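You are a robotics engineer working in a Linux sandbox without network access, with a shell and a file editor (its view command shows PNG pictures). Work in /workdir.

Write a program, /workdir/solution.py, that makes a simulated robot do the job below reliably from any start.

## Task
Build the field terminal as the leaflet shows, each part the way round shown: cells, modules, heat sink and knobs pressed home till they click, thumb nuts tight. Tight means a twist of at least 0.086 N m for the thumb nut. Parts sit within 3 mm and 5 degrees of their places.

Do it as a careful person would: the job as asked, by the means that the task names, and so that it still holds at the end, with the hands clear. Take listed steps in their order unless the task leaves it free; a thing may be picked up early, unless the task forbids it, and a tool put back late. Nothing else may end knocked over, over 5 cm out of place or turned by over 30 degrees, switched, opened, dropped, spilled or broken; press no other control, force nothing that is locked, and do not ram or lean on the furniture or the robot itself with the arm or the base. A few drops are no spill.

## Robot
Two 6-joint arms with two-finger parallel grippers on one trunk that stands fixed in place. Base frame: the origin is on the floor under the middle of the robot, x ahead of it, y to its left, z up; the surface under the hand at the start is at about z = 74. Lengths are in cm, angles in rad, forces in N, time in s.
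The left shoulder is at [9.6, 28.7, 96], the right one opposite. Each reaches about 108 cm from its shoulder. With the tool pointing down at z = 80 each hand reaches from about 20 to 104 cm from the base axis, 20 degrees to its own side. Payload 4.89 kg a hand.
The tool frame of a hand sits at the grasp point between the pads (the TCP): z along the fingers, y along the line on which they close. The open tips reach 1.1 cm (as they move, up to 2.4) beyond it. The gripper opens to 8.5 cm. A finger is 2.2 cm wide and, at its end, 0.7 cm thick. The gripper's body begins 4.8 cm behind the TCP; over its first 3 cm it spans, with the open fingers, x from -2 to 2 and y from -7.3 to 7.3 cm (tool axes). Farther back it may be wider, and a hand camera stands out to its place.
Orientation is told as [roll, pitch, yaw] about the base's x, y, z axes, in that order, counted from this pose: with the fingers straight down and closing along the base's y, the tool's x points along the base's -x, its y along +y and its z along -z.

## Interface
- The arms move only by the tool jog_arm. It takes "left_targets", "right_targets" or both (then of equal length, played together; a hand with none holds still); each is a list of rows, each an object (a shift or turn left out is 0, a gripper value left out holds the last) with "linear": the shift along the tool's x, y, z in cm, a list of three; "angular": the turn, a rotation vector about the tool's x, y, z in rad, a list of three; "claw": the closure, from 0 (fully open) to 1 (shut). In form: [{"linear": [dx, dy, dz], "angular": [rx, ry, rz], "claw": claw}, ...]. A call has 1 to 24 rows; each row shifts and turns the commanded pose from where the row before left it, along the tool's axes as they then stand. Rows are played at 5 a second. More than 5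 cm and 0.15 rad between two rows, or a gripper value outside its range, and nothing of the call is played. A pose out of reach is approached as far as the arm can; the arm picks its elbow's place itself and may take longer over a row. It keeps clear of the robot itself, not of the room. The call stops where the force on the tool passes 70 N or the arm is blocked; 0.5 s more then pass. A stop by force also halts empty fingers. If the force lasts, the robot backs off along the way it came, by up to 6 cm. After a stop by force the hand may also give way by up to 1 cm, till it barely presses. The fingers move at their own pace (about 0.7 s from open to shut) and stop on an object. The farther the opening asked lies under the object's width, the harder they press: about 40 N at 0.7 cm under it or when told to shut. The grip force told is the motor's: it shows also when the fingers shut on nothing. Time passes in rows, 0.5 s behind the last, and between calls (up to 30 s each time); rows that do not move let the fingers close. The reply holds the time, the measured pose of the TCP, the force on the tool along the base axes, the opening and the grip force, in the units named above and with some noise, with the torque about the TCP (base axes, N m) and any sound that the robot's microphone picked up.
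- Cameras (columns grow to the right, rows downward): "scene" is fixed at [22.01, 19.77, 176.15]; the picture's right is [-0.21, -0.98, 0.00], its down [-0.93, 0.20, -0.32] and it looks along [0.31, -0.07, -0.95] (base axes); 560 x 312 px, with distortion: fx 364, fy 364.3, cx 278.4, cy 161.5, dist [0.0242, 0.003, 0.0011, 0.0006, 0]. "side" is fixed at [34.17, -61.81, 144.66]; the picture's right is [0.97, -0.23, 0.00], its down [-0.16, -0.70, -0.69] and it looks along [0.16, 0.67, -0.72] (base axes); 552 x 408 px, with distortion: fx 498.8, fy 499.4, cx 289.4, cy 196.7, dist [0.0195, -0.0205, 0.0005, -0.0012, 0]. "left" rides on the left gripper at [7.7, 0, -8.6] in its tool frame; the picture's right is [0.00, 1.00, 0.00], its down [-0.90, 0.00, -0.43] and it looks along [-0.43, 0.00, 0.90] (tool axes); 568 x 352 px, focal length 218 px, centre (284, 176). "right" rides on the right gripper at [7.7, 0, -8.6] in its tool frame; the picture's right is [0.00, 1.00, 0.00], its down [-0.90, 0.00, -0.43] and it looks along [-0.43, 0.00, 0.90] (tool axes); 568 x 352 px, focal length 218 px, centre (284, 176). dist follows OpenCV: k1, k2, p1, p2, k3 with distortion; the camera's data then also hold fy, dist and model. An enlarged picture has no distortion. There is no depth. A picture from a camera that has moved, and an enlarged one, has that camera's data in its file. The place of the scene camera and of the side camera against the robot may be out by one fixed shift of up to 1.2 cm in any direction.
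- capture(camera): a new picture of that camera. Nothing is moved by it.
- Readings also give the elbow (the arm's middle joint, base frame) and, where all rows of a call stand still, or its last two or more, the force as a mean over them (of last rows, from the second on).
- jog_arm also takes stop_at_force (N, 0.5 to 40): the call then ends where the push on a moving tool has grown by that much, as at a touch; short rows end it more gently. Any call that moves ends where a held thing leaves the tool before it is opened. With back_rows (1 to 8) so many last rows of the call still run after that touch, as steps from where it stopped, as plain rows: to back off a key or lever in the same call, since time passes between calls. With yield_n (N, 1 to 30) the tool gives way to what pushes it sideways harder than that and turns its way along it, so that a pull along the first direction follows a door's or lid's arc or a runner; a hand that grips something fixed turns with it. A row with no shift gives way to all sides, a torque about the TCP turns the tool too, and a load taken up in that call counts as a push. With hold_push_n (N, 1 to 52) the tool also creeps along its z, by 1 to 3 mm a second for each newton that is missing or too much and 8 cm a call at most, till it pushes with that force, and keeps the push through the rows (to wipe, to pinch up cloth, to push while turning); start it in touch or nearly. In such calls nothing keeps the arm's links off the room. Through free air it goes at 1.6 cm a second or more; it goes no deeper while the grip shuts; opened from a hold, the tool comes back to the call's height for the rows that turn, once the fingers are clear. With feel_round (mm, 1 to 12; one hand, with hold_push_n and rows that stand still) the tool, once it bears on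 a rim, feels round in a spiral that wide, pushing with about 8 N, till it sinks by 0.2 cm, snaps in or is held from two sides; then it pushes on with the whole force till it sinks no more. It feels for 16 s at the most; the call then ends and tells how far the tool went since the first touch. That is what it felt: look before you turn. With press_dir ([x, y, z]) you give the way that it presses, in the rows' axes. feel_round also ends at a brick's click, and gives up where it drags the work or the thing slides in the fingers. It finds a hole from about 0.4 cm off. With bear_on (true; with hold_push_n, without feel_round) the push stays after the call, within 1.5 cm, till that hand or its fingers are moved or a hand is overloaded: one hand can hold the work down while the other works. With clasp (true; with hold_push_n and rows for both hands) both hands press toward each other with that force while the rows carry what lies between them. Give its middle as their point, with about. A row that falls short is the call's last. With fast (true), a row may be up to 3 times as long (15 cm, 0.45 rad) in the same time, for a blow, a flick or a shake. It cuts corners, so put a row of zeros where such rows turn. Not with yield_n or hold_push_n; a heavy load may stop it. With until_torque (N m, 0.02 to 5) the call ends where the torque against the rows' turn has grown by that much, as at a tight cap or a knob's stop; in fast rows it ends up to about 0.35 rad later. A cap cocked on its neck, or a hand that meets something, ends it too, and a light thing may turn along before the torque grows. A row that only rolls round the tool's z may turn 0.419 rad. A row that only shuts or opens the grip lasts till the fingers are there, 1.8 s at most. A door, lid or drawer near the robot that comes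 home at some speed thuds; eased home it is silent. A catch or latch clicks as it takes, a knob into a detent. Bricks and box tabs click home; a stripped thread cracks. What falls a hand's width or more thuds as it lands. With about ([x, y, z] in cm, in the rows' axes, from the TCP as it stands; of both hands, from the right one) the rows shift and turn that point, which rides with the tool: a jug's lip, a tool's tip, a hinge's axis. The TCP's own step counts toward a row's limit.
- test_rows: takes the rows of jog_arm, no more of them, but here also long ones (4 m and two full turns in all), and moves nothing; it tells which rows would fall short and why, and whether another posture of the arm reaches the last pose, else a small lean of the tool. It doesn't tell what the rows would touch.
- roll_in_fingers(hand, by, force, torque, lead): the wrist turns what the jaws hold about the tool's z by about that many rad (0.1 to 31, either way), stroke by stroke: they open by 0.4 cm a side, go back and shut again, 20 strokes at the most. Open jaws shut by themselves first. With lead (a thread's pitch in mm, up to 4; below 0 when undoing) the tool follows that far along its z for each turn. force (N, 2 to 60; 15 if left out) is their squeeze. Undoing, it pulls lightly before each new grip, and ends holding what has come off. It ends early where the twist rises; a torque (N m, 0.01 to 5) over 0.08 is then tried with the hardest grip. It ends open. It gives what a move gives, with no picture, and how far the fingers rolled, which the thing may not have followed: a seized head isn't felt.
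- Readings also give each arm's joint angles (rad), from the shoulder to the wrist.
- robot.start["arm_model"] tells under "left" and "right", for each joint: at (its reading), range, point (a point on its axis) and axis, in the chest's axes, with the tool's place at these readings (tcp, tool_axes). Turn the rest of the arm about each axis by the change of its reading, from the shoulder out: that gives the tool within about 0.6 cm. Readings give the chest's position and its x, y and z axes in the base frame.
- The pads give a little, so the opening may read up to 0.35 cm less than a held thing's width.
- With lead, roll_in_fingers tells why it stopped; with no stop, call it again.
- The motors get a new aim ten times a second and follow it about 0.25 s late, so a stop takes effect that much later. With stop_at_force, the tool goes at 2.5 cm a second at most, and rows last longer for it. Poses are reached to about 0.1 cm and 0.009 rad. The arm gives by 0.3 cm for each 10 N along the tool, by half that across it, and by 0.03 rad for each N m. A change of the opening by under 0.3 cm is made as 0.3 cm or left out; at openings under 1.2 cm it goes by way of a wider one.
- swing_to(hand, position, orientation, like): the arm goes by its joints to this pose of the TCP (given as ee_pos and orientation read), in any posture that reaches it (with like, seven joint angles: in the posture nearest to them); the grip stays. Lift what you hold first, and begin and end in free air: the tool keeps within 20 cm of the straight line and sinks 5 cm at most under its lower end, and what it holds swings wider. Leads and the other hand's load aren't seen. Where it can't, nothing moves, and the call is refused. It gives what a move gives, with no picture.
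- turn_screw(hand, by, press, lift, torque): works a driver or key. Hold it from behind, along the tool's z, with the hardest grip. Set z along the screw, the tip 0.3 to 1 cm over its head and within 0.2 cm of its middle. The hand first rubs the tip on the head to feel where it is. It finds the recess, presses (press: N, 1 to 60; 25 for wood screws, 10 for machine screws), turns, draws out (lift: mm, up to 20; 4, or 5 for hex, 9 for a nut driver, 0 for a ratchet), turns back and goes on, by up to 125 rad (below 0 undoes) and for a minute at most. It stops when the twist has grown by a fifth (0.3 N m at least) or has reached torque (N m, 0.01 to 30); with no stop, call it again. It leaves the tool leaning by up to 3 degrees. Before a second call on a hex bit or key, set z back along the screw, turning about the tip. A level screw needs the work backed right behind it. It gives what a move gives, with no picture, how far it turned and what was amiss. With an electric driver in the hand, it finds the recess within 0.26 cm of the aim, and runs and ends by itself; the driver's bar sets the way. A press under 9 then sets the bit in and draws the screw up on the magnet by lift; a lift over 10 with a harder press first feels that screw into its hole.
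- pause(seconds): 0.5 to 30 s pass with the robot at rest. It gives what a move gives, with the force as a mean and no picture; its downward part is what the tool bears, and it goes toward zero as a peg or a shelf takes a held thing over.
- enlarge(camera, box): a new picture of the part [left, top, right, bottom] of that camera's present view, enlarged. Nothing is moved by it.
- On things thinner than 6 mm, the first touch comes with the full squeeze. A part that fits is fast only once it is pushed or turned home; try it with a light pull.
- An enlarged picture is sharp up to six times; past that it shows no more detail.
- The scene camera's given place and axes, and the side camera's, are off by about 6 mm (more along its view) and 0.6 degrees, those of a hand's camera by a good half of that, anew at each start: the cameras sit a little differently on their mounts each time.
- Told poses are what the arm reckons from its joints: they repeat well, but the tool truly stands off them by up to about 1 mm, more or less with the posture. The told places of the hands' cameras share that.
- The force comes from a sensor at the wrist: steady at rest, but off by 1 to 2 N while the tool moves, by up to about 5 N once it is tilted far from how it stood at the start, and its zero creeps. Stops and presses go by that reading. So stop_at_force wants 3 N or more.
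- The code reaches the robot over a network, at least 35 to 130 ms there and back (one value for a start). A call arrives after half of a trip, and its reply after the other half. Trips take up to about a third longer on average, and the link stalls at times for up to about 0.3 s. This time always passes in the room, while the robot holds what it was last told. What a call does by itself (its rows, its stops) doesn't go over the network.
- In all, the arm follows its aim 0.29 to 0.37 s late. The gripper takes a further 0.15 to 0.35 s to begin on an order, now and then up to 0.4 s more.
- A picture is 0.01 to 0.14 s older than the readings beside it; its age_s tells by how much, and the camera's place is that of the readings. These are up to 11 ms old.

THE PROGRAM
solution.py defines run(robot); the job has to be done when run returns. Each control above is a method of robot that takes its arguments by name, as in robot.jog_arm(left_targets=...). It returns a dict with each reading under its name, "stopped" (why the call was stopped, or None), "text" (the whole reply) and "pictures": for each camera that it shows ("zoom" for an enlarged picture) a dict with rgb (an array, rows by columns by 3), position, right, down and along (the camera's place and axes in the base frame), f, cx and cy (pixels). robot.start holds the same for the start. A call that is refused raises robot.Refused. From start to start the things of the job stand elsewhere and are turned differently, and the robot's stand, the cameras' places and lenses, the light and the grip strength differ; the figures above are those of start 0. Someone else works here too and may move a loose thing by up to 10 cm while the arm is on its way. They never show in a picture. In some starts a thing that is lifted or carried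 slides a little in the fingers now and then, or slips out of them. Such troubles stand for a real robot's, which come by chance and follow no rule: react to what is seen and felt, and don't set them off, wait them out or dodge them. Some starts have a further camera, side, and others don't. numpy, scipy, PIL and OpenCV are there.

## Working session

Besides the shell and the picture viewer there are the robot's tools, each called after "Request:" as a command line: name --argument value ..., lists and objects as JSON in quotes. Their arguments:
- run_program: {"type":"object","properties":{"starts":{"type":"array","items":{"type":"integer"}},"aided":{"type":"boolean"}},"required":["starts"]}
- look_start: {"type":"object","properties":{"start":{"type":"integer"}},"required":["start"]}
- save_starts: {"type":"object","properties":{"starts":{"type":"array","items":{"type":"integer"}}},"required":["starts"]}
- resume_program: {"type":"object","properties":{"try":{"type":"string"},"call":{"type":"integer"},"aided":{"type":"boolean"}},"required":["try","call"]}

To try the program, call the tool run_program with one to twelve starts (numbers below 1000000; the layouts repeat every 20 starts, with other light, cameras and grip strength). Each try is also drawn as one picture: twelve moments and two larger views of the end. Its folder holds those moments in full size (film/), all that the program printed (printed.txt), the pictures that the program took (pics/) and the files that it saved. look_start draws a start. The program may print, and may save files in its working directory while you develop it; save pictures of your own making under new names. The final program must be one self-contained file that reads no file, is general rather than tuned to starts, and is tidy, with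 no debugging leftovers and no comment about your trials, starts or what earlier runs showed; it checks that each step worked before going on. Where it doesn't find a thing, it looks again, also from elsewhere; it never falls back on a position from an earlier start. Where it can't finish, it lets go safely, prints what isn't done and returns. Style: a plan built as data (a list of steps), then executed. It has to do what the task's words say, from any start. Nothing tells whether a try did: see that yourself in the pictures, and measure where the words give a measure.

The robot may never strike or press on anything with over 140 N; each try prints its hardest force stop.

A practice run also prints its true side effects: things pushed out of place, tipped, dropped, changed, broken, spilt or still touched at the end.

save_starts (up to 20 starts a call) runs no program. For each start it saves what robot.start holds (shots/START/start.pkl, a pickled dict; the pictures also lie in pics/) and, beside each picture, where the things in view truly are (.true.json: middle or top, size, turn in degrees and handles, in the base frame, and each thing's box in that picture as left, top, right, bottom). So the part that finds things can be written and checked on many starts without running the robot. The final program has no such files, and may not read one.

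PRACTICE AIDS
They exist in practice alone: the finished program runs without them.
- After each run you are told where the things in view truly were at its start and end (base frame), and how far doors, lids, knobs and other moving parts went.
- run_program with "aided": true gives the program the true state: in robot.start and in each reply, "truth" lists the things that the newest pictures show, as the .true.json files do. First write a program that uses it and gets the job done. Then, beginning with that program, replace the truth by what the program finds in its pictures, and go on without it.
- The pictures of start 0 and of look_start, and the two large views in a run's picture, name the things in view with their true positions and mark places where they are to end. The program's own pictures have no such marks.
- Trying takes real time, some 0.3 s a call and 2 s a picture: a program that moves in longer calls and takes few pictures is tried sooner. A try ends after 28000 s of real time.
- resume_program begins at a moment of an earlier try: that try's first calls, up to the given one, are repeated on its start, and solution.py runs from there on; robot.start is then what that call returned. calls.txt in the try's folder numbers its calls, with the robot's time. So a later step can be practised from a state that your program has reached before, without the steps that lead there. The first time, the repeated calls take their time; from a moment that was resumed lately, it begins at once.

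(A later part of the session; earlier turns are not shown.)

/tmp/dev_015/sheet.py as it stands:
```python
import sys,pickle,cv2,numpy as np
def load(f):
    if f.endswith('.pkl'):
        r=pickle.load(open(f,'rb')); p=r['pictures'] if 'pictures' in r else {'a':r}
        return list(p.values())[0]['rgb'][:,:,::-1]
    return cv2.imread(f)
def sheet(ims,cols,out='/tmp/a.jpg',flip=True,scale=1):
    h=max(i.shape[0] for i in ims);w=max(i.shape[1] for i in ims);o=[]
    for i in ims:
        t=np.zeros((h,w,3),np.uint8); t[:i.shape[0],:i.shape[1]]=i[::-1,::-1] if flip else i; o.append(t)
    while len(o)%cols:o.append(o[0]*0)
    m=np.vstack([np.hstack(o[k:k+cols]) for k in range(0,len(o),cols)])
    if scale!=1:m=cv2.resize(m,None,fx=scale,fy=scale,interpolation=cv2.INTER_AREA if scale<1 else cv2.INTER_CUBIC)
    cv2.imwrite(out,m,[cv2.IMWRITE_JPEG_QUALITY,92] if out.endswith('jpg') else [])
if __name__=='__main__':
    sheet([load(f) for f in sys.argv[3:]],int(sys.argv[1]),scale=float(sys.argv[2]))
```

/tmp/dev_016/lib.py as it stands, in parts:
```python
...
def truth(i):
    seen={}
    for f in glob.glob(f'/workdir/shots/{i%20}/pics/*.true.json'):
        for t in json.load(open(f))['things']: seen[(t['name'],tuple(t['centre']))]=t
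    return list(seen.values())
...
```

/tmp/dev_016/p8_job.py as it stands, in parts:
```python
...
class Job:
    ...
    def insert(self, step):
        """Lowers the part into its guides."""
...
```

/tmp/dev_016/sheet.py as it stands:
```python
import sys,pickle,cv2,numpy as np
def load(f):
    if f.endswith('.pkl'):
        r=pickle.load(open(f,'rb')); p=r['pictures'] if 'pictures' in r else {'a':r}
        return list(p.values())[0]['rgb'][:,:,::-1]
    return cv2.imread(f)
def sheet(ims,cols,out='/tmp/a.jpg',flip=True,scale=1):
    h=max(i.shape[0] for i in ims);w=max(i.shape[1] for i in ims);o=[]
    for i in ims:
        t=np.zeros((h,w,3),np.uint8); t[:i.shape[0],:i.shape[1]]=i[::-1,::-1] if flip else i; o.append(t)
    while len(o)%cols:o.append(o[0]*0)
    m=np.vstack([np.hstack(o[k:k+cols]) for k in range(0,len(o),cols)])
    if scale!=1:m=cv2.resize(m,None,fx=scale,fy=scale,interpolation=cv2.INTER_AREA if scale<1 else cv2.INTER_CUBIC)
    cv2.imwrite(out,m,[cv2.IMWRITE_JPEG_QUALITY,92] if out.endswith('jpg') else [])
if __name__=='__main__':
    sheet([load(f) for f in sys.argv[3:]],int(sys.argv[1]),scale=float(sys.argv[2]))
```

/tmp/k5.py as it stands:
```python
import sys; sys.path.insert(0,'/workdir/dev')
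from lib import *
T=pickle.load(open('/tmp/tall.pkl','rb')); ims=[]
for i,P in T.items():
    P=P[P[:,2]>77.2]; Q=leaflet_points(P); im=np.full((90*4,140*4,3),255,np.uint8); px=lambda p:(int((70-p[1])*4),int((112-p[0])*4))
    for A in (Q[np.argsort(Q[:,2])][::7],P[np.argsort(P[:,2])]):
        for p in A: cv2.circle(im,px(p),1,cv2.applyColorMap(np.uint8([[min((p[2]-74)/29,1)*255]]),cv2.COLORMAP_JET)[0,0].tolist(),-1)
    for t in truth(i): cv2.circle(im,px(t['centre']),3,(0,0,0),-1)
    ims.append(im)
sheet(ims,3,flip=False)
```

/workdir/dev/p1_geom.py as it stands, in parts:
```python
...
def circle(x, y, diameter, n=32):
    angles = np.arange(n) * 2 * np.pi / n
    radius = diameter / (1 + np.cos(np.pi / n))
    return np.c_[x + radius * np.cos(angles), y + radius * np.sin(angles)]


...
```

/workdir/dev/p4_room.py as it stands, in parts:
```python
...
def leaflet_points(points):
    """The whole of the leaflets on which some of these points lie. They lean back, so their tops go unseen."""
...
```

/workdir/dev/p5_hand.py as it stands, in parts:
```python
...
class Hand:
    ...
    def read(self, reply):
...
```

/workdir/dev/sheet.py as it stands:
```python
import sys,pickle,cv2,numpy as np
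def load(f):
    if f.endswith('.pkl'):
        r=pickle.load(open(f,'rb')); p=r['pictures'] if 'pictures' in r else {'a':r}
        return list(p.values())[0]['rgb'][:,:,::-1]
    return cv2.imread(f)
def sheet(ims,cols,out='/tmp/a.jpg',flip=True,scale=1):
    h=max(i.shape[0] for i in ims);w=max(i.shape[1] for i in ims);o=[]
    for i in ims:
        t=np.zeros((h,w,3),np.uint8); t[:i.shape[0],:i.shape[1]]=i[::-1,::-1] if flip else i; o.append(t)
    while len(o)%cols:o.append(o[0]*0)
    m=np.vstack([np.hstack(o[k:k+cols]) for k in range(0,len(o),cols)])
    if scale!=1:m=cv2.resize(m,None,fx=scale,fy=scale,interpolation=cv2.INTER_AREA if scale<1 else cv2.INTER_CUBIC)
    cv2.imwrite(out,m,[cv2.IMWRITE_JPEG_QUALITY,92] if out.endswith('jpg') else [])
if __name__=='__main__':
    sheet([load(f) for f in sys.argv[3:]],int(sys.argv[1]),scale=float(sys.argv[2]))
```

View /tmp/a.jpg

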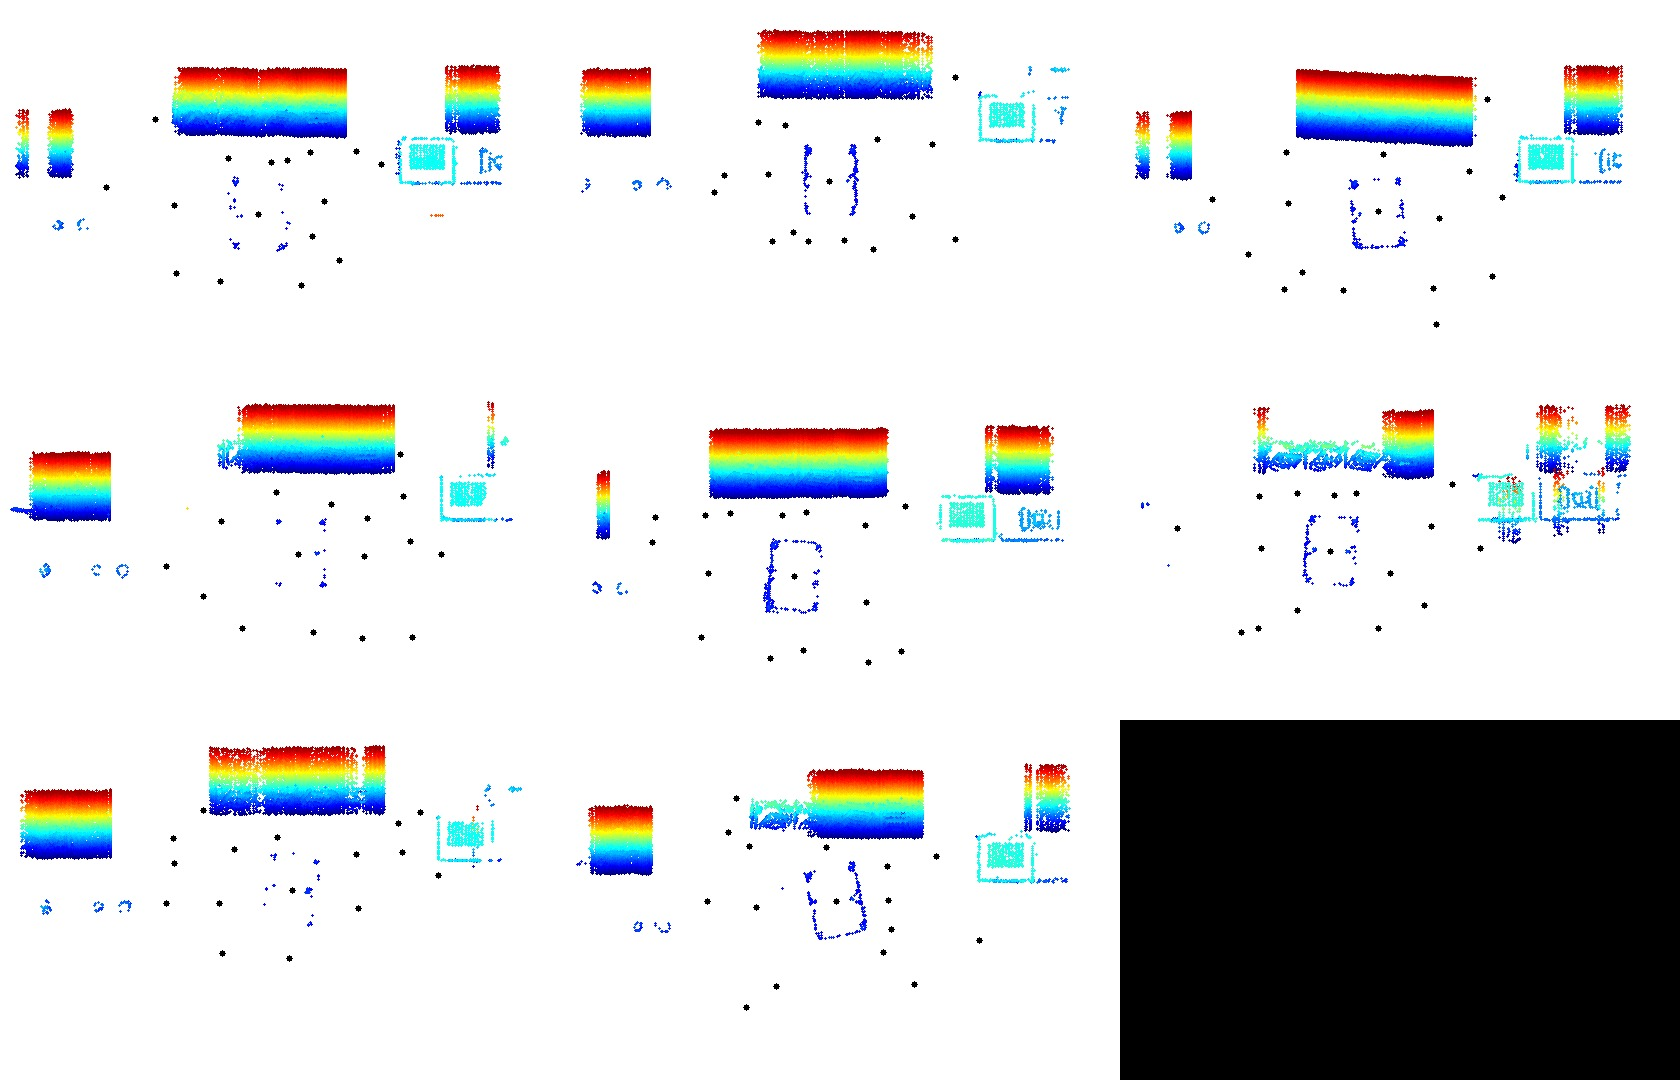

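```bash
ps aux --sort=-%cpu | head -5 | cut -c1-160; free -m; cat /tmp/bash_jobs.1000/83e9e2a3f871/std*
```

```text
USER       PID %CPU %MEM    VSZ   RSS TTY      STAT START   TIME COMMAND
root      2458  0.4  0.0      0     0 ?        I    12:55   1:14 [kdamond.0]
root         1  0.3  0.3  66000 13712 ?        S<Ll 10:46   1:37 /process_api --firecracker-init --addr 0.0.0.0:2024 --max-ws-buffer-size 32768 --block-local-co
               total        used        free      shared  buff/cache   available
Mem:            3984         392        3644          13         144        3592
Swap:              0           0           0
```

```bash
kill -- -$(cat /tmp/bash_jobs.1000/83e9e2a3f871/pid); cd /workdir; timeout 100 python3 -c "
import faulthandler; faulthandler.dump_traceback_later(40,exit=True); exec(open('/tmp/k5.py').read())"; echo rc $?
```

```text
rc 1Timeout (0:00:40)!
Thread 0x00007f184f921780 (most recent call first):
  File "<string>", line 7 in <module>
  File "<string>", line 2 in <module>
```

```bash
cd /workdir; cat > /tmp/k5.py <<'E'
import sys,time; sys.path.insert(0,'/workdir/dev')
from lib import *
CM=cv2.applyColorMap(np.arange(256,dtype=np.uint8)[None],cv2.COLORMAP_JET)[0]
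def plot(P,things,s=3):
    Q=leaflet_points(P); im=np.full((90*s,140*s,3),255,np.uint8); A=np.vstack([Q,P]); A=A[np.argsort(A[:,2])]
    u,v=((70-A[:,1])*s).astype(int).clip(0,140*s-2),((112-A[:,0])*s).astype(int).clip(0,90*s-2)
    for a,b in ((0,0),(0,1),(1,0),(1,1)): im[v+a,u+b]=CM[((A[:,2]-74)/29*255).clip(0,255).astype(int)]
    for p in things: cv2.circle(im,(int((70-p[1])*s),int((112-p[0])*s)),3,(0,0,0),-1)
    return im
if __name__=='__main__':
    T=pickle.load(open('/tmp/tall.pkl','rb'))
    sheet([plot(P[P[:,2]>77.2],[t['centre'] for t in truth(i)]) for i,P in T.items()],3,flip=False)
E
timeout 100 python3 /tmp/k5.py
```

```text
(no output)
```

View /tmp/a.jpg

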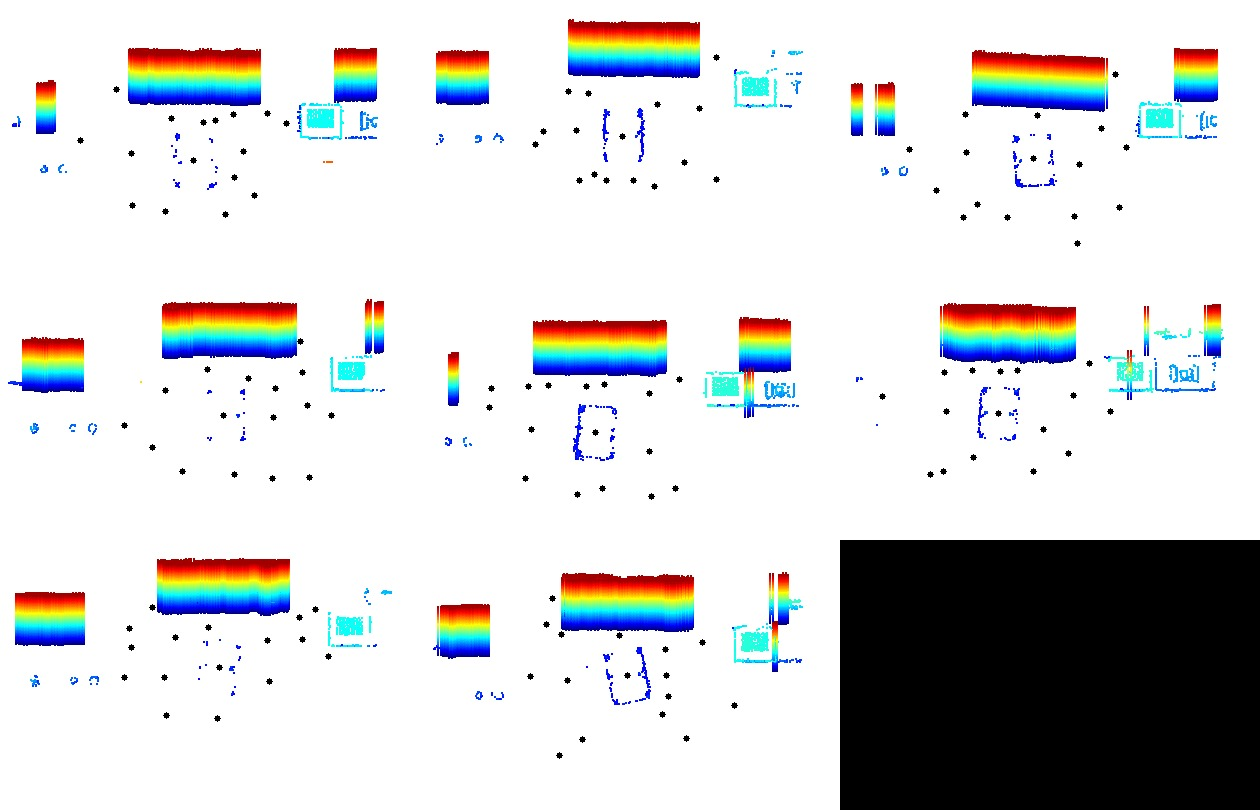

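```bash
cd /workdir; ls; wc -l dev/*.py; cat dev/build.sh; cat /tmp/ed.py
```

```text
dev
pics
runs
shots
solution.py
start0
    37 dev/base.py
   103 dev/lib.py
    80 dev/old_param_models.py
   204 dev/p1_geom.py
   121 dev/p2_models.py
   165 dev/p3_see.py
   258 dev/p4_find.py
    92 dev/p4_room.py
   153 dev/p5_hand.py
    83 dev/p6_plan.py
   120 dev/p7_bench.py
   596 dev/p8_job.py
    26 dev/replay.py
    16 dev/sheet.py
    19 dev/slips.py
    34 dev/tri.py
    22 dev/x_collect.py
    22 dev/x_collect2.py
    13 dev/x_collect3.py
    30 dev/x_drop.py
    26 dev/x_land.py
   127 dev/x_mech.py
    31 dev/x_rec.py
    16 dev/x_torque.py
  2394 total
#!/bin/bash
# usage: build.sh file... : joins the parts into solution.py
cd /workdir; : > solution.py
for f in "$@"; do cat $f >> solution.py; printf '\n\n' >> solution.py; done
python3 -c "import ast;ast.parse(open('solution.py').read())"
def sub(f,a,b,n=1):
    s=open(f).read(); assert s.count(a)>=1,(f,a); open(f,'w').write(s.replace(a,b) if n==0 else s.replace(a,b,n))
def between(f,a,b,new):
    s=open(f).read(); i=s.index(a); j=s.index(b,i); open(f,'w').write(s[:i]+new+s[j:])
P={n:f'/workdir/dev/p{n}_{m}.py' for n,m in ((1,'geom'),(2,'models'),(3,'see'),(5,'hand'),(6,'plan'),(7,'bench'),(8,'job'))}; P[4]='/workdir/dev/p4_find.py'; P['r']='/workdir/dev/p4_room.py'
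```

```bash
cd /workdir; cat dev/p1_geom.py dev/p2_models.py
```

```text
from collections import Counter
from dataclasses import dataclass, replace
from itertools import chain, product

import cv2
import numpy as np
from scipy import ndimage
from scipy.spatial import cKDTree
from scipy.spatial.transform import Rotation

# ----------------------------------------------------------------------------
# Poses: 4 x 4 matrices, lengths in cm
# ----------------------------------------------------------------------------

TABLE, TURN = 74.0, 2 * np.pi
BENCH = np.array([170.0, 170.0, 163.0])
DOWN = np.diag([-1.0, 1.0, -1.0, 1.0])


def shift(x=0.0, y=0.0, z=0.0):
    pose = np.eye(4)
    pose[:3, 3] = x, y, z
    return pose


def turn(x=0.0, y=0.0, z=0.0):
    pose = np.eye(4)
    pose[:3, :3] = cv2.Rodrigues(np.array([x, y, z], float))[0]
    return pose


def twist(six):
    return shift(*six[:3]) @ turn(*six[3:])


def inv(pose):
    out = np.eye(4)
    out[:3, :3] = pose[:3, :3].T
    out[:3, 3] = -pose[:3, :3].T @ pose[:3, 3]
    return out


def apply(pose, points):
    return np.asarray(points, float) @ pose[:3, :3].T + pose[:3, 3]


def rotvec(pose):
    return Rotation.from_matrix(pose[:3, :3]).as_rotvec()


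def heading(pose):
    return np.arctan2(pose[1, 0], pose[0, 0])


def wrap(angle, period=2 * np.pi):
    return (angle + period / 2) % period - period / 2


def tilt(pose):
    return np.arccos(np.clip(pose[2, 2], -1, 1))


def distance(a, b):
    return np.linalg.norm((a - b)[:3, 3])


def on_table(x, y, yaw, lift=0.0):
    return shift(x, y, TABLE + lift) @ turn(z=yaw)


def unit(v):
    return v / np.maximum(np.linalg.norm(v, axis=-1, keepdims=True), 1e-9)


# ----------------------------------------------------------------------------
# Shapes: every thing is a list of coloured convex prisms
# ----------------------------------------------------------------------------

class Prism:
    """A convex solid between two polygons. A shiny one has no steady brightness; one without a
    colour only hides what lies behind it. `traced` and `foot` tell which edges are looked for."""

    def __init__(self, lower, upper, colour=None, shiny=False, traced=True, foot=False):
        n = len(lower)
        self.corners = np.vstack([lower, upper])
        self.colour = np.array(colour if colour is not None else (np.nan,) * 3, float)
        self.shiny, self.traced, self.foot = shiny, traced and colour is not None, foot
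        self.middle, self.caps = self.corners.mean(0), np.array([lower.mean(0), upper.mean(0)])
        self.radius = np.linalg.norm(self.corners - self.middle, axis=1).max()
        i = np.arange(n)
        j = (i + 1) % n
        cap = np.cross(lower[1] - lower[0], lower[2] - lower[1])
        normals = unit(np.vstack([np.cross(lower[j] - lower, upper - lower), cap, cap]))
        anchors = np.vstack([lower, lower[0], upper[0]])
        self.normals = normals * np.sign(((anchors - self.middle) * normals).sum(1))[:, None]
        self.offsets = (self.normals * anchors).sum(1)
        self.edges = np.vstack([np.c_[i, j, i, i * 0 + n], np.c_[i + n, j + n, i, i * 0 + n + 1],
                                np.c_[j, j + n, i, j]])
        self.level = np.repeat([0, 1, 2], n)

    def moved(self, pose):
        n = len(self.corners) // 2
        corners = apply(pose, self.corners)
        colour = None if np.isnan(self.colour[0]) else self.colour
        return Prism(corners[:n], corners[n:], colour, self.shiny, self.traced, self.foot)


def prism(outline, z0, z1, colour=None, top=None, **more):
    top = outline if top is None else top
    return Prism(np.c_[outline, np.full(len(outline), z0)], np.c_[top, np.full(len(top), z1)], colour, **more)


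def rectangle(x, y, w, d, bevel=0.0):
    w, d = w / 2, d / 2
    if not bevel:
        return np.array([(w, -d), (w, d), (-w, d), (-w, -d)]) + (x, y)
    half = [(w, bevel - d), (w, d - bevel), (w - bevel, d), (bevel - w, d)]
    return np.vstack([half, -np.array(half)]) + (x, y)


def circle(x, y, diameter, n=32):
    angles = np.arange(n) * 2 * np.pi / n
    radius = diameter / (1 + np.cos(np.pi / n))
    return np.c_[x + radius * np.cos(angles), y + radius * np.sin(angles)]


def box(x, y, w, d, z0, z1, colour=None, **more):
    return prism(rectangle(x, y, w, d), z0, z1, colour, **more)


def disc(x, y, diameter, z0, z1, colour=None, top=None, n=32, **more):
    return prism(circle(x, y, diameter, n), z0, z1, colour, circle(x, y, top or diameter, n), **more)


def wall(outer, inner, z0, z1, colour, **more):
    n = len(outer)
    return [prism(np.array([outer[i], outer[(i + 1) % n], inner[(i + 1) % n], inner[i]]), z0, z1, colour, **more)
            for i in range(n)]


def frame(x, y, w, d, thick, z0, z1, colour, **more):
    return wall(rectangle(x, y, w, d), rectangle(x, y, w - 2 * thick, d - 2 * thick), z0, z1, colour, **more)


def cast(scene, origin, rays):
    """First hits of unit rays in a scene of (prisms, pose): distance, colour, shininess and owner."""
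    n = len(rays)
    far, colour = np.full(n, np.inf), np.tile(BENCH, (n, 1))
    shiny, owner = np.zeros(n, bool), np.full(n, -1)
    for index, (solids, pose) in enumerate(scene):
        eye, local = apply(inv(pose), origin), rays @ pose[:3, :3]
        for solid in solids:
            to = solid.middle - eye
            near = np.flatnonzero(to @ to - (local @ to) ** 2 < solid.radius ** 2)
            if not len(near):
                continue
            slope = local[near] @ solid.normals.T
            t = (solid.offsets - solid.normals @ eye) / np.where(np.abs(slope) < 1e-9, 1e-9, slope)
            entries = np.where(slope <= -1e-9, t, 0.0)
            enter = entries.max(1)
            leave = np.where(slope > -1e-9, t, np.inf).min(1)
            hit = (enter < leave) & (enter < far[near])
            near = near[hit]
            light = 0.65 + 0.35 * np.maximum(solid.normals[entries[hit].argmax(1)] @ pose[2, :3], 0)
            colour[near] = light[:, None] * solid.colour
            far[near], shiny[near], owner[near] = enter[hit], solid.shiny, index
    return far, colour, shiny, owner


class Solids:
    """Tells about how far points lie from the nearest of some prisms; inside one the gap is negative."""

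    def __init__(self, solids):
        self.normals, self.offsets = np.vstack([s.normals for s in solids]), np.concatenate([s.offsets for s in solids])
        self.firsts = np.cumsum([0] + [len(s.offsets) for s in solids[:-1]])

    def gap(self, points):
        return np.maximum.reduceat(points @ self.normals.T - self.offsets, self.firsts, axis=-1).min(-1)


def outline_points(solids, eye, spacing):
    """Points along the outlines of the solids as seen from the eye, with the direction
    of each edge and the direction across it that leads off the solid."""
    starts, ends, middles = [], [], []
    for solid in solids:
        if solid.traced:
            front = solid.normals @ eye > solid.offsets
            outline = front[solid.edges[:, 2]] != front[solid.edges[:, 3]]
            crease = ~outline & np.r_[front[-2:], False][solid.level]
            chosen = (crease | outline) & (solid.foot | (solid.level > 0))
            edges = solid.edges[chosen]
            starts.append(solid.corners[edges[:, 0]])
            ends.append(solid.corners[edges[:, 1]])
            middles.append(np.where(crease[chosen, None], solid.caps[solid.level[chosen] % 2], solid.middle))
    starts, ends, middles = np.vstack(starts), np.vstack(ends), np.vstack(middles)
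    lengths = np.linalg.norm(ends - starts, axis=1)
    counts = np.where(lengths > 0.06, np.maximum(np.round(lengths / spacing), 1), 0).astype(int)
    which = np.repeat(np.arange(len(counts)), counts)
    share = (np.arange(len(which)) - (np.cumsum(counts) - counts)[which] + 0.5) / counts[which]
    points = starts[which] + (ends - starts)[which] * share[:, None]
    along = unit((ends - starts)[which])
    across = unit(np.cross(along, points - eye))
    across *= np.sign((across * (points - middles[which])).sum(1))[:, None]
    return points, along, across
GREEN, LEAF, BOARD, CREAM = (45, 80, 45), (60, 100, 58), (35, 42, 38), (185, 175, 155)
BLACK, SLATE, STEEL, WHITE = (42, 42, 43), (100, 104, 112), (160, 160, 160), (220, 215, 205)
YELLOW, BLUE, NAVY, ORANGE = (200, 165, 40), (65, 120, 195), (38, 70, 125), (225, 120, 40)
BRASS, COPPER, RED, CRIMSON = (190, 135, 45), (175, 110, 45), (175, 40, 38), (125, 28, 30)
CORNERS = [(1, 1), (-1, -1), (-1, 1), (1, -1)]

# The case's own frame: x to the right and y to the back as the leaflet shows it, z up from the bench.
FLOOR, RIM, STUD_TOP, SHAFT_TOP, PLATE_THICK = 0.57, 3.47, 4.98, 5.1, 0.65
STUDS = [(5.45 * a, 7.75 * b) for a, b in CORNERS]
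SHAFTS = [(4.1, 0.0), (-4.1, 0.0)]


def pin(x, y, diameter, z0, z1):
    return [disc(x, y, diameter, z0, z1 - 0.15, STEEL, n=16, shiny=True),
            disc(x, y, diameter, z1 - 0.15, z1, STEEL, top=diameter - 0.2, n=16, shiny=True)]


def case_shape():
    solids = wall(rectangle(0, 0, 13.06, 17.46, 0.46), rectangle(0, 0, 12.56, 16.96, 0.31), 0.1, RIM, GREEN)
    solids += [box(0, 0, 12.4, 16.8, 0, FLOOR, BOARD, traced=False)]
    solids += frame(-2.3, 4.8, 3.48, 2.48, 0.2, FLOOR, 0.94, CREAM)
    solids += frame(2.8, 4.8, 1.88, 2.48, 0.2, FLOOR, 0.94, CREAM)
    solids += [box(-4.65, 4.8, 0.31, 2.6, FLOOR, 0.59, WHITE), box(2.8, 6.7, 1.81, 0.31, FLOOR, 0.59, YELLOW)]
    solids += wall(circle(0, 0.3, 3.09, 24), circle(0, 0.3, 2.7, 24), FLOOR, 1.07, SLATE)
    for y in (-3.1, -6.2):
        solids += [box(0, y, 6.72, 0.8, FLOOR, 0.66, CREAM)]
        solids += [box(3.5, y, 0.27, 2, FLOOR, 1.93, RED), box(-3.5, y, 0.27, 2, FLOOR, 1.93, BLACK)]
        solids += [box(2.4 * a, y + 1.105 * b, 0.78, 0.29, FLOOR, 1.62, CREAM) for a, b in CORNERS]
    for y in (4.1, -4.1):
        for a, b in CORNERS:
            solids += [box(5.355 * a, y + 2.655 * b, 0.79, 0.79, FLOOR, 2.65, SLATE),
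                       box(5.605 * a, y + 2.655 * b, 0.29, 0.79, 2.65, 3.15, SLATE),
                       box(5.355 * a, y + 2.905 * b, 0.79, 0.29, 2.65, 3.15, SLATE)]
    for x, y in STUDS:
        solids += [disc(x, y, 0.85, FLOOR, RIM, (120, 80, 25), n=6, traced=False)] + pin(x, y, 0.5, RIM, STUD_TOP)
    for x, y in SHAFTS:
        solids += [box(x, y, 1.17, 1.17, FLOOR, 1.34, STEEL, shiny=True)] + pin(x, y, 0.6, 1.34, SHAFT_TOP)
    return solids


def processor_shape():
    return [box(0, 0, 3, 2, 0, 0.38, BLACK, traced=False), box(0, 0, 4.21, 3.2, 0.38, 0.53, CRIMSON),
            box(-1.73, 0, 0.5, 2.6, 0.53, 0.92, WHITE), box(0.3, 0, 1.96, 1.96, 0.53, 0.72, STEEL, shiny=True),
            *frame(0.3, 0, 3.09, 3.09, 0.21, 0.53, 0.96, BLACK)]


def radio_shape():
    return [box(0, 0, 1.4, 2, 0, 0.38, BLACK, traced=False), box(0, 0, 2.41, 3.2, 0.38, 0.53, NAVY),
            box(0, 1.15, 1.8, 0.5, 0.53, 0.78, YELLOW), box(0, -0.45, 2.16, 2.04, 0.53, 1.03, STEEL, shiny=True)]


def sink_shape():
    grid = np.linspace(-1.155, 1.155, 6)
    return [box(0, 0, 2.6, 2.6, 0, 0.25, COPPER, foot=True)] + [
        box(x, y, 0.3, 0.3, 0.25, 1.12, COPPER) for x in grid for y in grid]


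def speaker_shape():
    return [disc(0, 0, 2.6, 0, 1.25, BLACK, foot=True), disc(0, 0, 2.12, 1.25, 1.3, STEEL, shiny=True)]


def cell_shape():
    solids = [disc(0, 0, 1.46, -3.275, -3.255, STEEL, shiny=True, foot=True),
              disc(0, 0, 1.6, -3.255, -3.17, BLUE, top=1.8, foot=True), disc(0, 0, 1.8, -3.17, 2.105, BLUE),
              disc(0, 0, 1.8, 2.105, 3.07, RED), disc(0, 0, 1.8, 3.07, 3.155, RED, top=1.6),
              disc(0, 0, 0.79, 3.155, 3.275, STEEL, shiny=True)]
    return [solid.moved(shift(z=0.91) @ turn(y=np.pi / 2)) for solid in solids]


def display_shape():
    return [box(0, 0, 10.8, 5.4, 0, 0.79, STEEL, shiny=True, traced=False), box(0, 0, 10.31, 4.9, 0.79, 0.8, BLACK)]


def keyboard_shape():
    keys = [box(x, y, 0.79, 0.85, 0.8, 1.08, WHITE) for x in np.arange(-4.5, 5) for y in (-0.55, 0.55, 1.65)]
    keys += [box(x, -1.65, 1.78, 0.85, 0.8, 1.08, WHITE) for x in (-4, 4)]
    return [box(0, 0, 10.8, 5.4, 0, 0.8, (55, 55, 56), foot=True), box(0, -1.65, 5.77, 0.85, 0.8, 1.08, ORANGE)] + keys


def plate_shape():
    top = PLATE_THICK

    def strip(x0, x1, y0, y1):
        return box((x0 + x1) / 2, (y0 + y1) / 2, x1 - x0, y1 - y0, 0, top, LEAF, foot=True)

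    def end(y, side):
        outline = [(6.53, y), (6.53, 8.27), (6.07, 8.73), (-6.07, 8.73), (-6.53, 8.27), (-6.53, y)]
        return prism(side * np.array(outline), 0, top, LEAF, foot=True)

    solids = [end(6.3, 1), end(6.47, -1), strip(-6.53, 6.53, -1.73, 1.9)]
    solids += [strip(4.9, 6.53, 1.9, 6.3), strip(-6.53, -4.9, 1.9, 6.3)]
    solids += [strip(5.07, 6.53, -6.47, -1.73), strip(-6.53, -5.07, -6.47, -1.73)]
    solids += [disc(x, y, 0.6, top, top + 0.005, (20, 25, 20), n=16) for x, y in STUDS]
    solids += [disc(x, y, 0.82, top, top + 0.005, (20, 25, 20), n=16) for x, y in SHAFTS]
    solids += [box(0.4 * i, 0.1, 0.16, 1.8, top, top + 0.005, (40, 45, 40)) for i in range(-3, 4)]
    return solids + [box(0, -8.13, 5.8, 0.52, top, top + 0.01, ORANGE)]


def nut_shape():
    return [disc(0, 0, 1.15, 0, 0.22, BRASS, foot=True), disc(0, 0, 1.56, 0.22, 1.07, BRASS, foot=True),
            disc(0, 0, 0.57, -0.005, 1.075, (60, 40, 15), n=16, foot=True)]


def knob_shape():
    return [disc(0, 0, 1.77, 0, 1.3, BLACK, foot=True), disc(0, 0, 1.77, 1.3, 1.39, BLACK, top=1.6)]


def tip_reach(opening):
    """How far the fingertips stand beyond the TCP."""
    return 2.4 - 5.715 + np.sqrt(5.715 ** 2 - (opening / 2 - 0.55) ** 2)


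def gripper_shape(opening):
    tip, y = tip_reach(opening), opening / 2
    solids = [box(0, 0, 4.4, 5.4, -16, -5.1)]
    for side in (-1, 1):
        solids += [box(0, side * (y + 0.38), 2.4, 0.86, tip - 3.9, tip + 0.1),
                   box(0, side * (y + 1.1), 1.9, 0.8, tip - 4.2, tip - 0.5),
                   box(0, side * (y + 1.7), 3.2, 3.7, tip - 6.2, tip - 3.7),
                   prism(rectangle(0, side * 3.9, 4.2, 7.2), -8.5, tip - 5, top=rectangle(0, side * (y + 1.7), 3.6, 3.7))]
    return solids
```

```bash
cd /workdir; cat dev/p3_see.py
```

```text
# ----------------------------------------------------------------------------
# Pictures, and fitting shapes to the edges in them
# ----------------------------------------------------------------------------

class View:
    """One picture of a hand camera. `mount` corrects the camera's told place."""

    def __init__(self, picture, mount, clutter):
        self.rgb = picture['rgb']
        self.f, self.centre = picture['f'], np.array([picture['cx'], picture['cy']]) - 0.5
        self.size = np.array(self.rgb.shape[1::-1])
        self.told = shift(*picture['position'])
        axes = np.c_[picture['right'], picture['down'], picture['along']]
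        self.told[:3, :3] = Rotation.from_matrix(axes).as_matrix()
        self.mount, self.clutter = mount, list(clutter)
        self.blurs, self.tones, self.hidden = {}, None, None

    @property
    def pose(self):
        return self.told @ self.mount

    def pixels(self, points):
        return self.centre + self.f * points[..., :2] / np.maximum(points[..., 2:], 0.1)

    def project(self, points):
        return self.pixels(apply(inv(self.pose), points))

    def rays(self, pixels):
        flat = (np.asarray(pixels, float) - self.centre) / self.f
        return unit(np.c_[flat, np.ones(len(flat))]) @ self.pose[:3, :3].T

    def at_height(self, pixels, z):
        rays = self.rays(pixels)
        return self.pose[:3, 3] + rays * (z - self.pose[2, 3]) / np.minimum(rays[:, 2:], -1e-3)

    def inside(self, pixels, margin=0):
        return ((pixels >= margin) & (pixels <= self.size - 1 - margin)).all(-1)

    def shown(self, pixels):
        """Whether these pixels lie in the picture and not behind the hand."""
        if self.hidden is None:
            self.hidden = np.zeros(self.rgb.shape[:2], np.uint8)
            for solids, pose in self.clutter:
                for solid in solids:
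                    corners = self.project(apply(pose, solid.corners)).clip(-9999, 9999).astype(np.int32)
                    cv2.fillConvexPoly(self.hidden, cv2.convexHull(corners), 1)
        column, row = np.moveaxis(np.clip(pixels + 0.5, 0, self.size - 1).astype(int), -1, 0)
        return self.inside(pixels) & (self.hidden[row, column] == 0)

    def sample(self, pixels, blur=0.7):
        blur = round(blur * 2) / 2 + 0.2
        if blur not in self.blurs:
            self.blurs[blur] = cv2.GaussianBlur(self.rgb.astype(np.float32), (0, 0), blur)
        return lookup(self.blurs[blur], pixels)


def lookup(image, pixels):
    flat = np.asarray(pixels, np.float32).reshape(-1, 2)
    grid = np.zeros((len(flat) // 1024 + 1, 1024, 2), np.float32)
    grid.reshape(-1, 2)[:len(flat)] = flat
    values = cv2.remap(image, grid, None, cv2.INTER_LINEAR, borderMode=cv2.BORDER_REPLICATE)
    return values.reshape(len(grid) * 1024, -1)[:len(flat)].reshape(*pixels.shape[:-1], -1)


class Edges:
    """The edges of a shape that a view should show, with the change of colour across each."""

    def __init__(self, view, solids, pose, spacing, around=()):
        origin = view.pose[:3, 3]
        points, along, across = outline_points(solids, apply(inv(pose), origin), spacing)
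        keep = view.inside(view.project(apply(pose, points)), 3)
        points, along, across = points[keep], along[keep], across[keep]
        scene = [(solids, pose)] + list(around) + view.clutter
        sides = apply(pose, np.vstack([points - 0.03 * across, points + 0.03 * across])) - origin
        far, colour, shiny, owner = (a.reshape(2, len(points), *a.shape[1:]) for a in cast(scene, origin, unit(sides)))
        distance = np.linalg.norm(sides[:len(points)], axis=1)
        change = colour[1] - colour[0]
        keep = (owner[0] == 0) & (np.abs(far[0] - distance) < 0.6) & (far[1] > distance - 0.05)
        keep &= np.nan_to_num(np.linalg.norm(change, axis=1)) > 30
        self.view, self.points, self.along, self.across = view, points[keep], along[keep], across[keep]
        self.change, self.shiny = unit(change[keep]), shiny.any(0)[keep]

    def lay(self, to_camera):
        """Pixels, unit normals in the picture and pixels per cm."""
        points = apply(to_camera, self.points)
        pixels = self.view.pixels(points)
        along = unit(self.view.pixels(apply(to_camera, self.points + 0.01 * self.along)) - pixels)
        normals = np.c_[-along[:, 1], along[:, 0]]
        across = self.view.pixels(apply(to_camera, self.points + 0.01 * self.across)) - pixels
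        return pixels, normals * np.sign((normals * across).sum(1))[:, None], self.view.f / points[:, 2]

    def strength(self, steps):
        """How well steps of colour (edges along the first axis) suit the edges."""
        signed = np.einsum('n...c,nc->n...', steps, self.change)
        shiny = self.shiny.reshape(-1, *[1] * (signed.ndim - 1))
        return np.where(shiny, np.linalg.norm(steps, axis=-1), signed)

    def search(self, to_camera, reach):
        """Looks across each edge, up to `reach` cm, for the step of colour that suits it."""
        pixels, self.normals, self.scale = self.lay(to_camera)
        stride = np.maximum(reach * self.scale / 12, 0.25)
        offsets = stride[:, None] * np.arange(-14, 15)
        line = pixels[:, None] + offsets[..., None] * self.normals[:, None]
        side = self.normals[:, None, ::-1] * (1, -1) * np.maximum(stride, 1.0)[:, None, None]
        blur = max(0.5, 0.7 * np.median(stride))
        profile = sum(self.view.sample(line + k * side, blur) for k in (-1, 0, 1)) / 3
        steps = (profile[:, 2:] - profile[:, :-2]) * np.maximum(1.0 / stride, 1.0)[:, None, None]
        strength = self.strength(steps)
        inner = strength[:, 1:-1]
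        peaks = (inner >= strength[:, :-2]) & (inner > strength[:, 2:]) & (inner > 6)
        merit = peaks * np.sqrt(np.maximum(inner, 0)) * np.exp(-0.5 * (np.arange(-12, 13) / 8) ** 2)
        best, rows = merit.argmax(1), np.arange(len(pixels))
        a, b, c = (strength[rows, best + k] for k in range(3))
        offset = (best - 12 + 0.5 * (a - c) / np.minimum(a - 2 * b + c, -1e-6)) * stride
        self.found = pixels + offset[:, None] * self.normals
        self.weight = peaks.any(1) * np.clip(b / 30, 0, 1) * self.view.inside(self.found, 2)

    def misses(self, to_camera):
        pixels = self.view.pixels(apply(to_camera, self.points))
        return ((pixels - self.found) * self.normals).sum(1) / self.scale


def solve(groups, place, x, prior, spread, reaches):
    """Adjusts the parameters x till the edges lie on those of the pictures. `place(x, view)` gives the
    shape's pose before the camera. Returns x and the share of the edges that were met. Blur and gloss
    make a thing look a little fatter or thinner, which is allowed for by one more parameter."""
    groups = [g for g in groups if len(g.points)]
    if not groups:
        return x, 0.0
    x, prior, spread = np.r_[x, 0], np.r_[prior, 0], np.r_[spread, 0.015]

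    def misses(x):
        return np.concatenate([g.misses(place(x[:-1], g.view)) for g in groups]) + x[-1]

    for reach in reaches:
        for g in groups:
            g.search(place(x[:-1], g.view), reach)
        weight = np.concatenate([g.weight for g in groups])
        noise = np.hypot(0.4 / np.concatenate([g.scale for g in groups]), 0.012)
        base = misses(x)
        slopes = np.array([misses(x + step) - base for step in 1e-4 * np.eye(len(x))]).T / 1e-4
        step = np.zeros(len(x))
        for width in np.linspace(0.8, 0.25, 6) * reach:
            miss = base + slopes @ step
            trust = weight / (1 + (miss / np.maximum(width, 1.5 * noise)) ** 2) ** 2 / (3 * noise) ** 2
            normal = slopes.T @ (slopes * trust[:, None]) + np.diag(spread ** -2.0)
            step -= np.linalg.solve(normal, slopes.T @ (trust * miss) + (x + step - prior) / spread ** 2)
        x = x + step
    return x[:-1], float(np.mean((weight > 0.2) / (1 + (misses(x) / (2 * noise + 0.02)) ** 4)))


def fit(views, solids, pose, spread, rounds, spacing, around=()):
    """The pose near the given one at which the solids suit the views, and the share of edges met.
    `spread` tells how far it may be off: along and about its own axes, through its middle."""
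    middle = shift(*np.mean([solid.middle for solid in solids], axis=0))
    x = np.zeros(6)

    def placed(x):
        return pose @ middle @ twist(x) @ inv(middle)

    for reaches in rounds:
        groups = [Edges(view, solids, placed(x), spacing, around) for view in views]
        x, share = solve(groups, lambda x, view: inv(view.pose) @ placed(x), x, np.zeros(6),
                         np.maximum(spread, 1e-4), reaches)
    return placed(x), share
```

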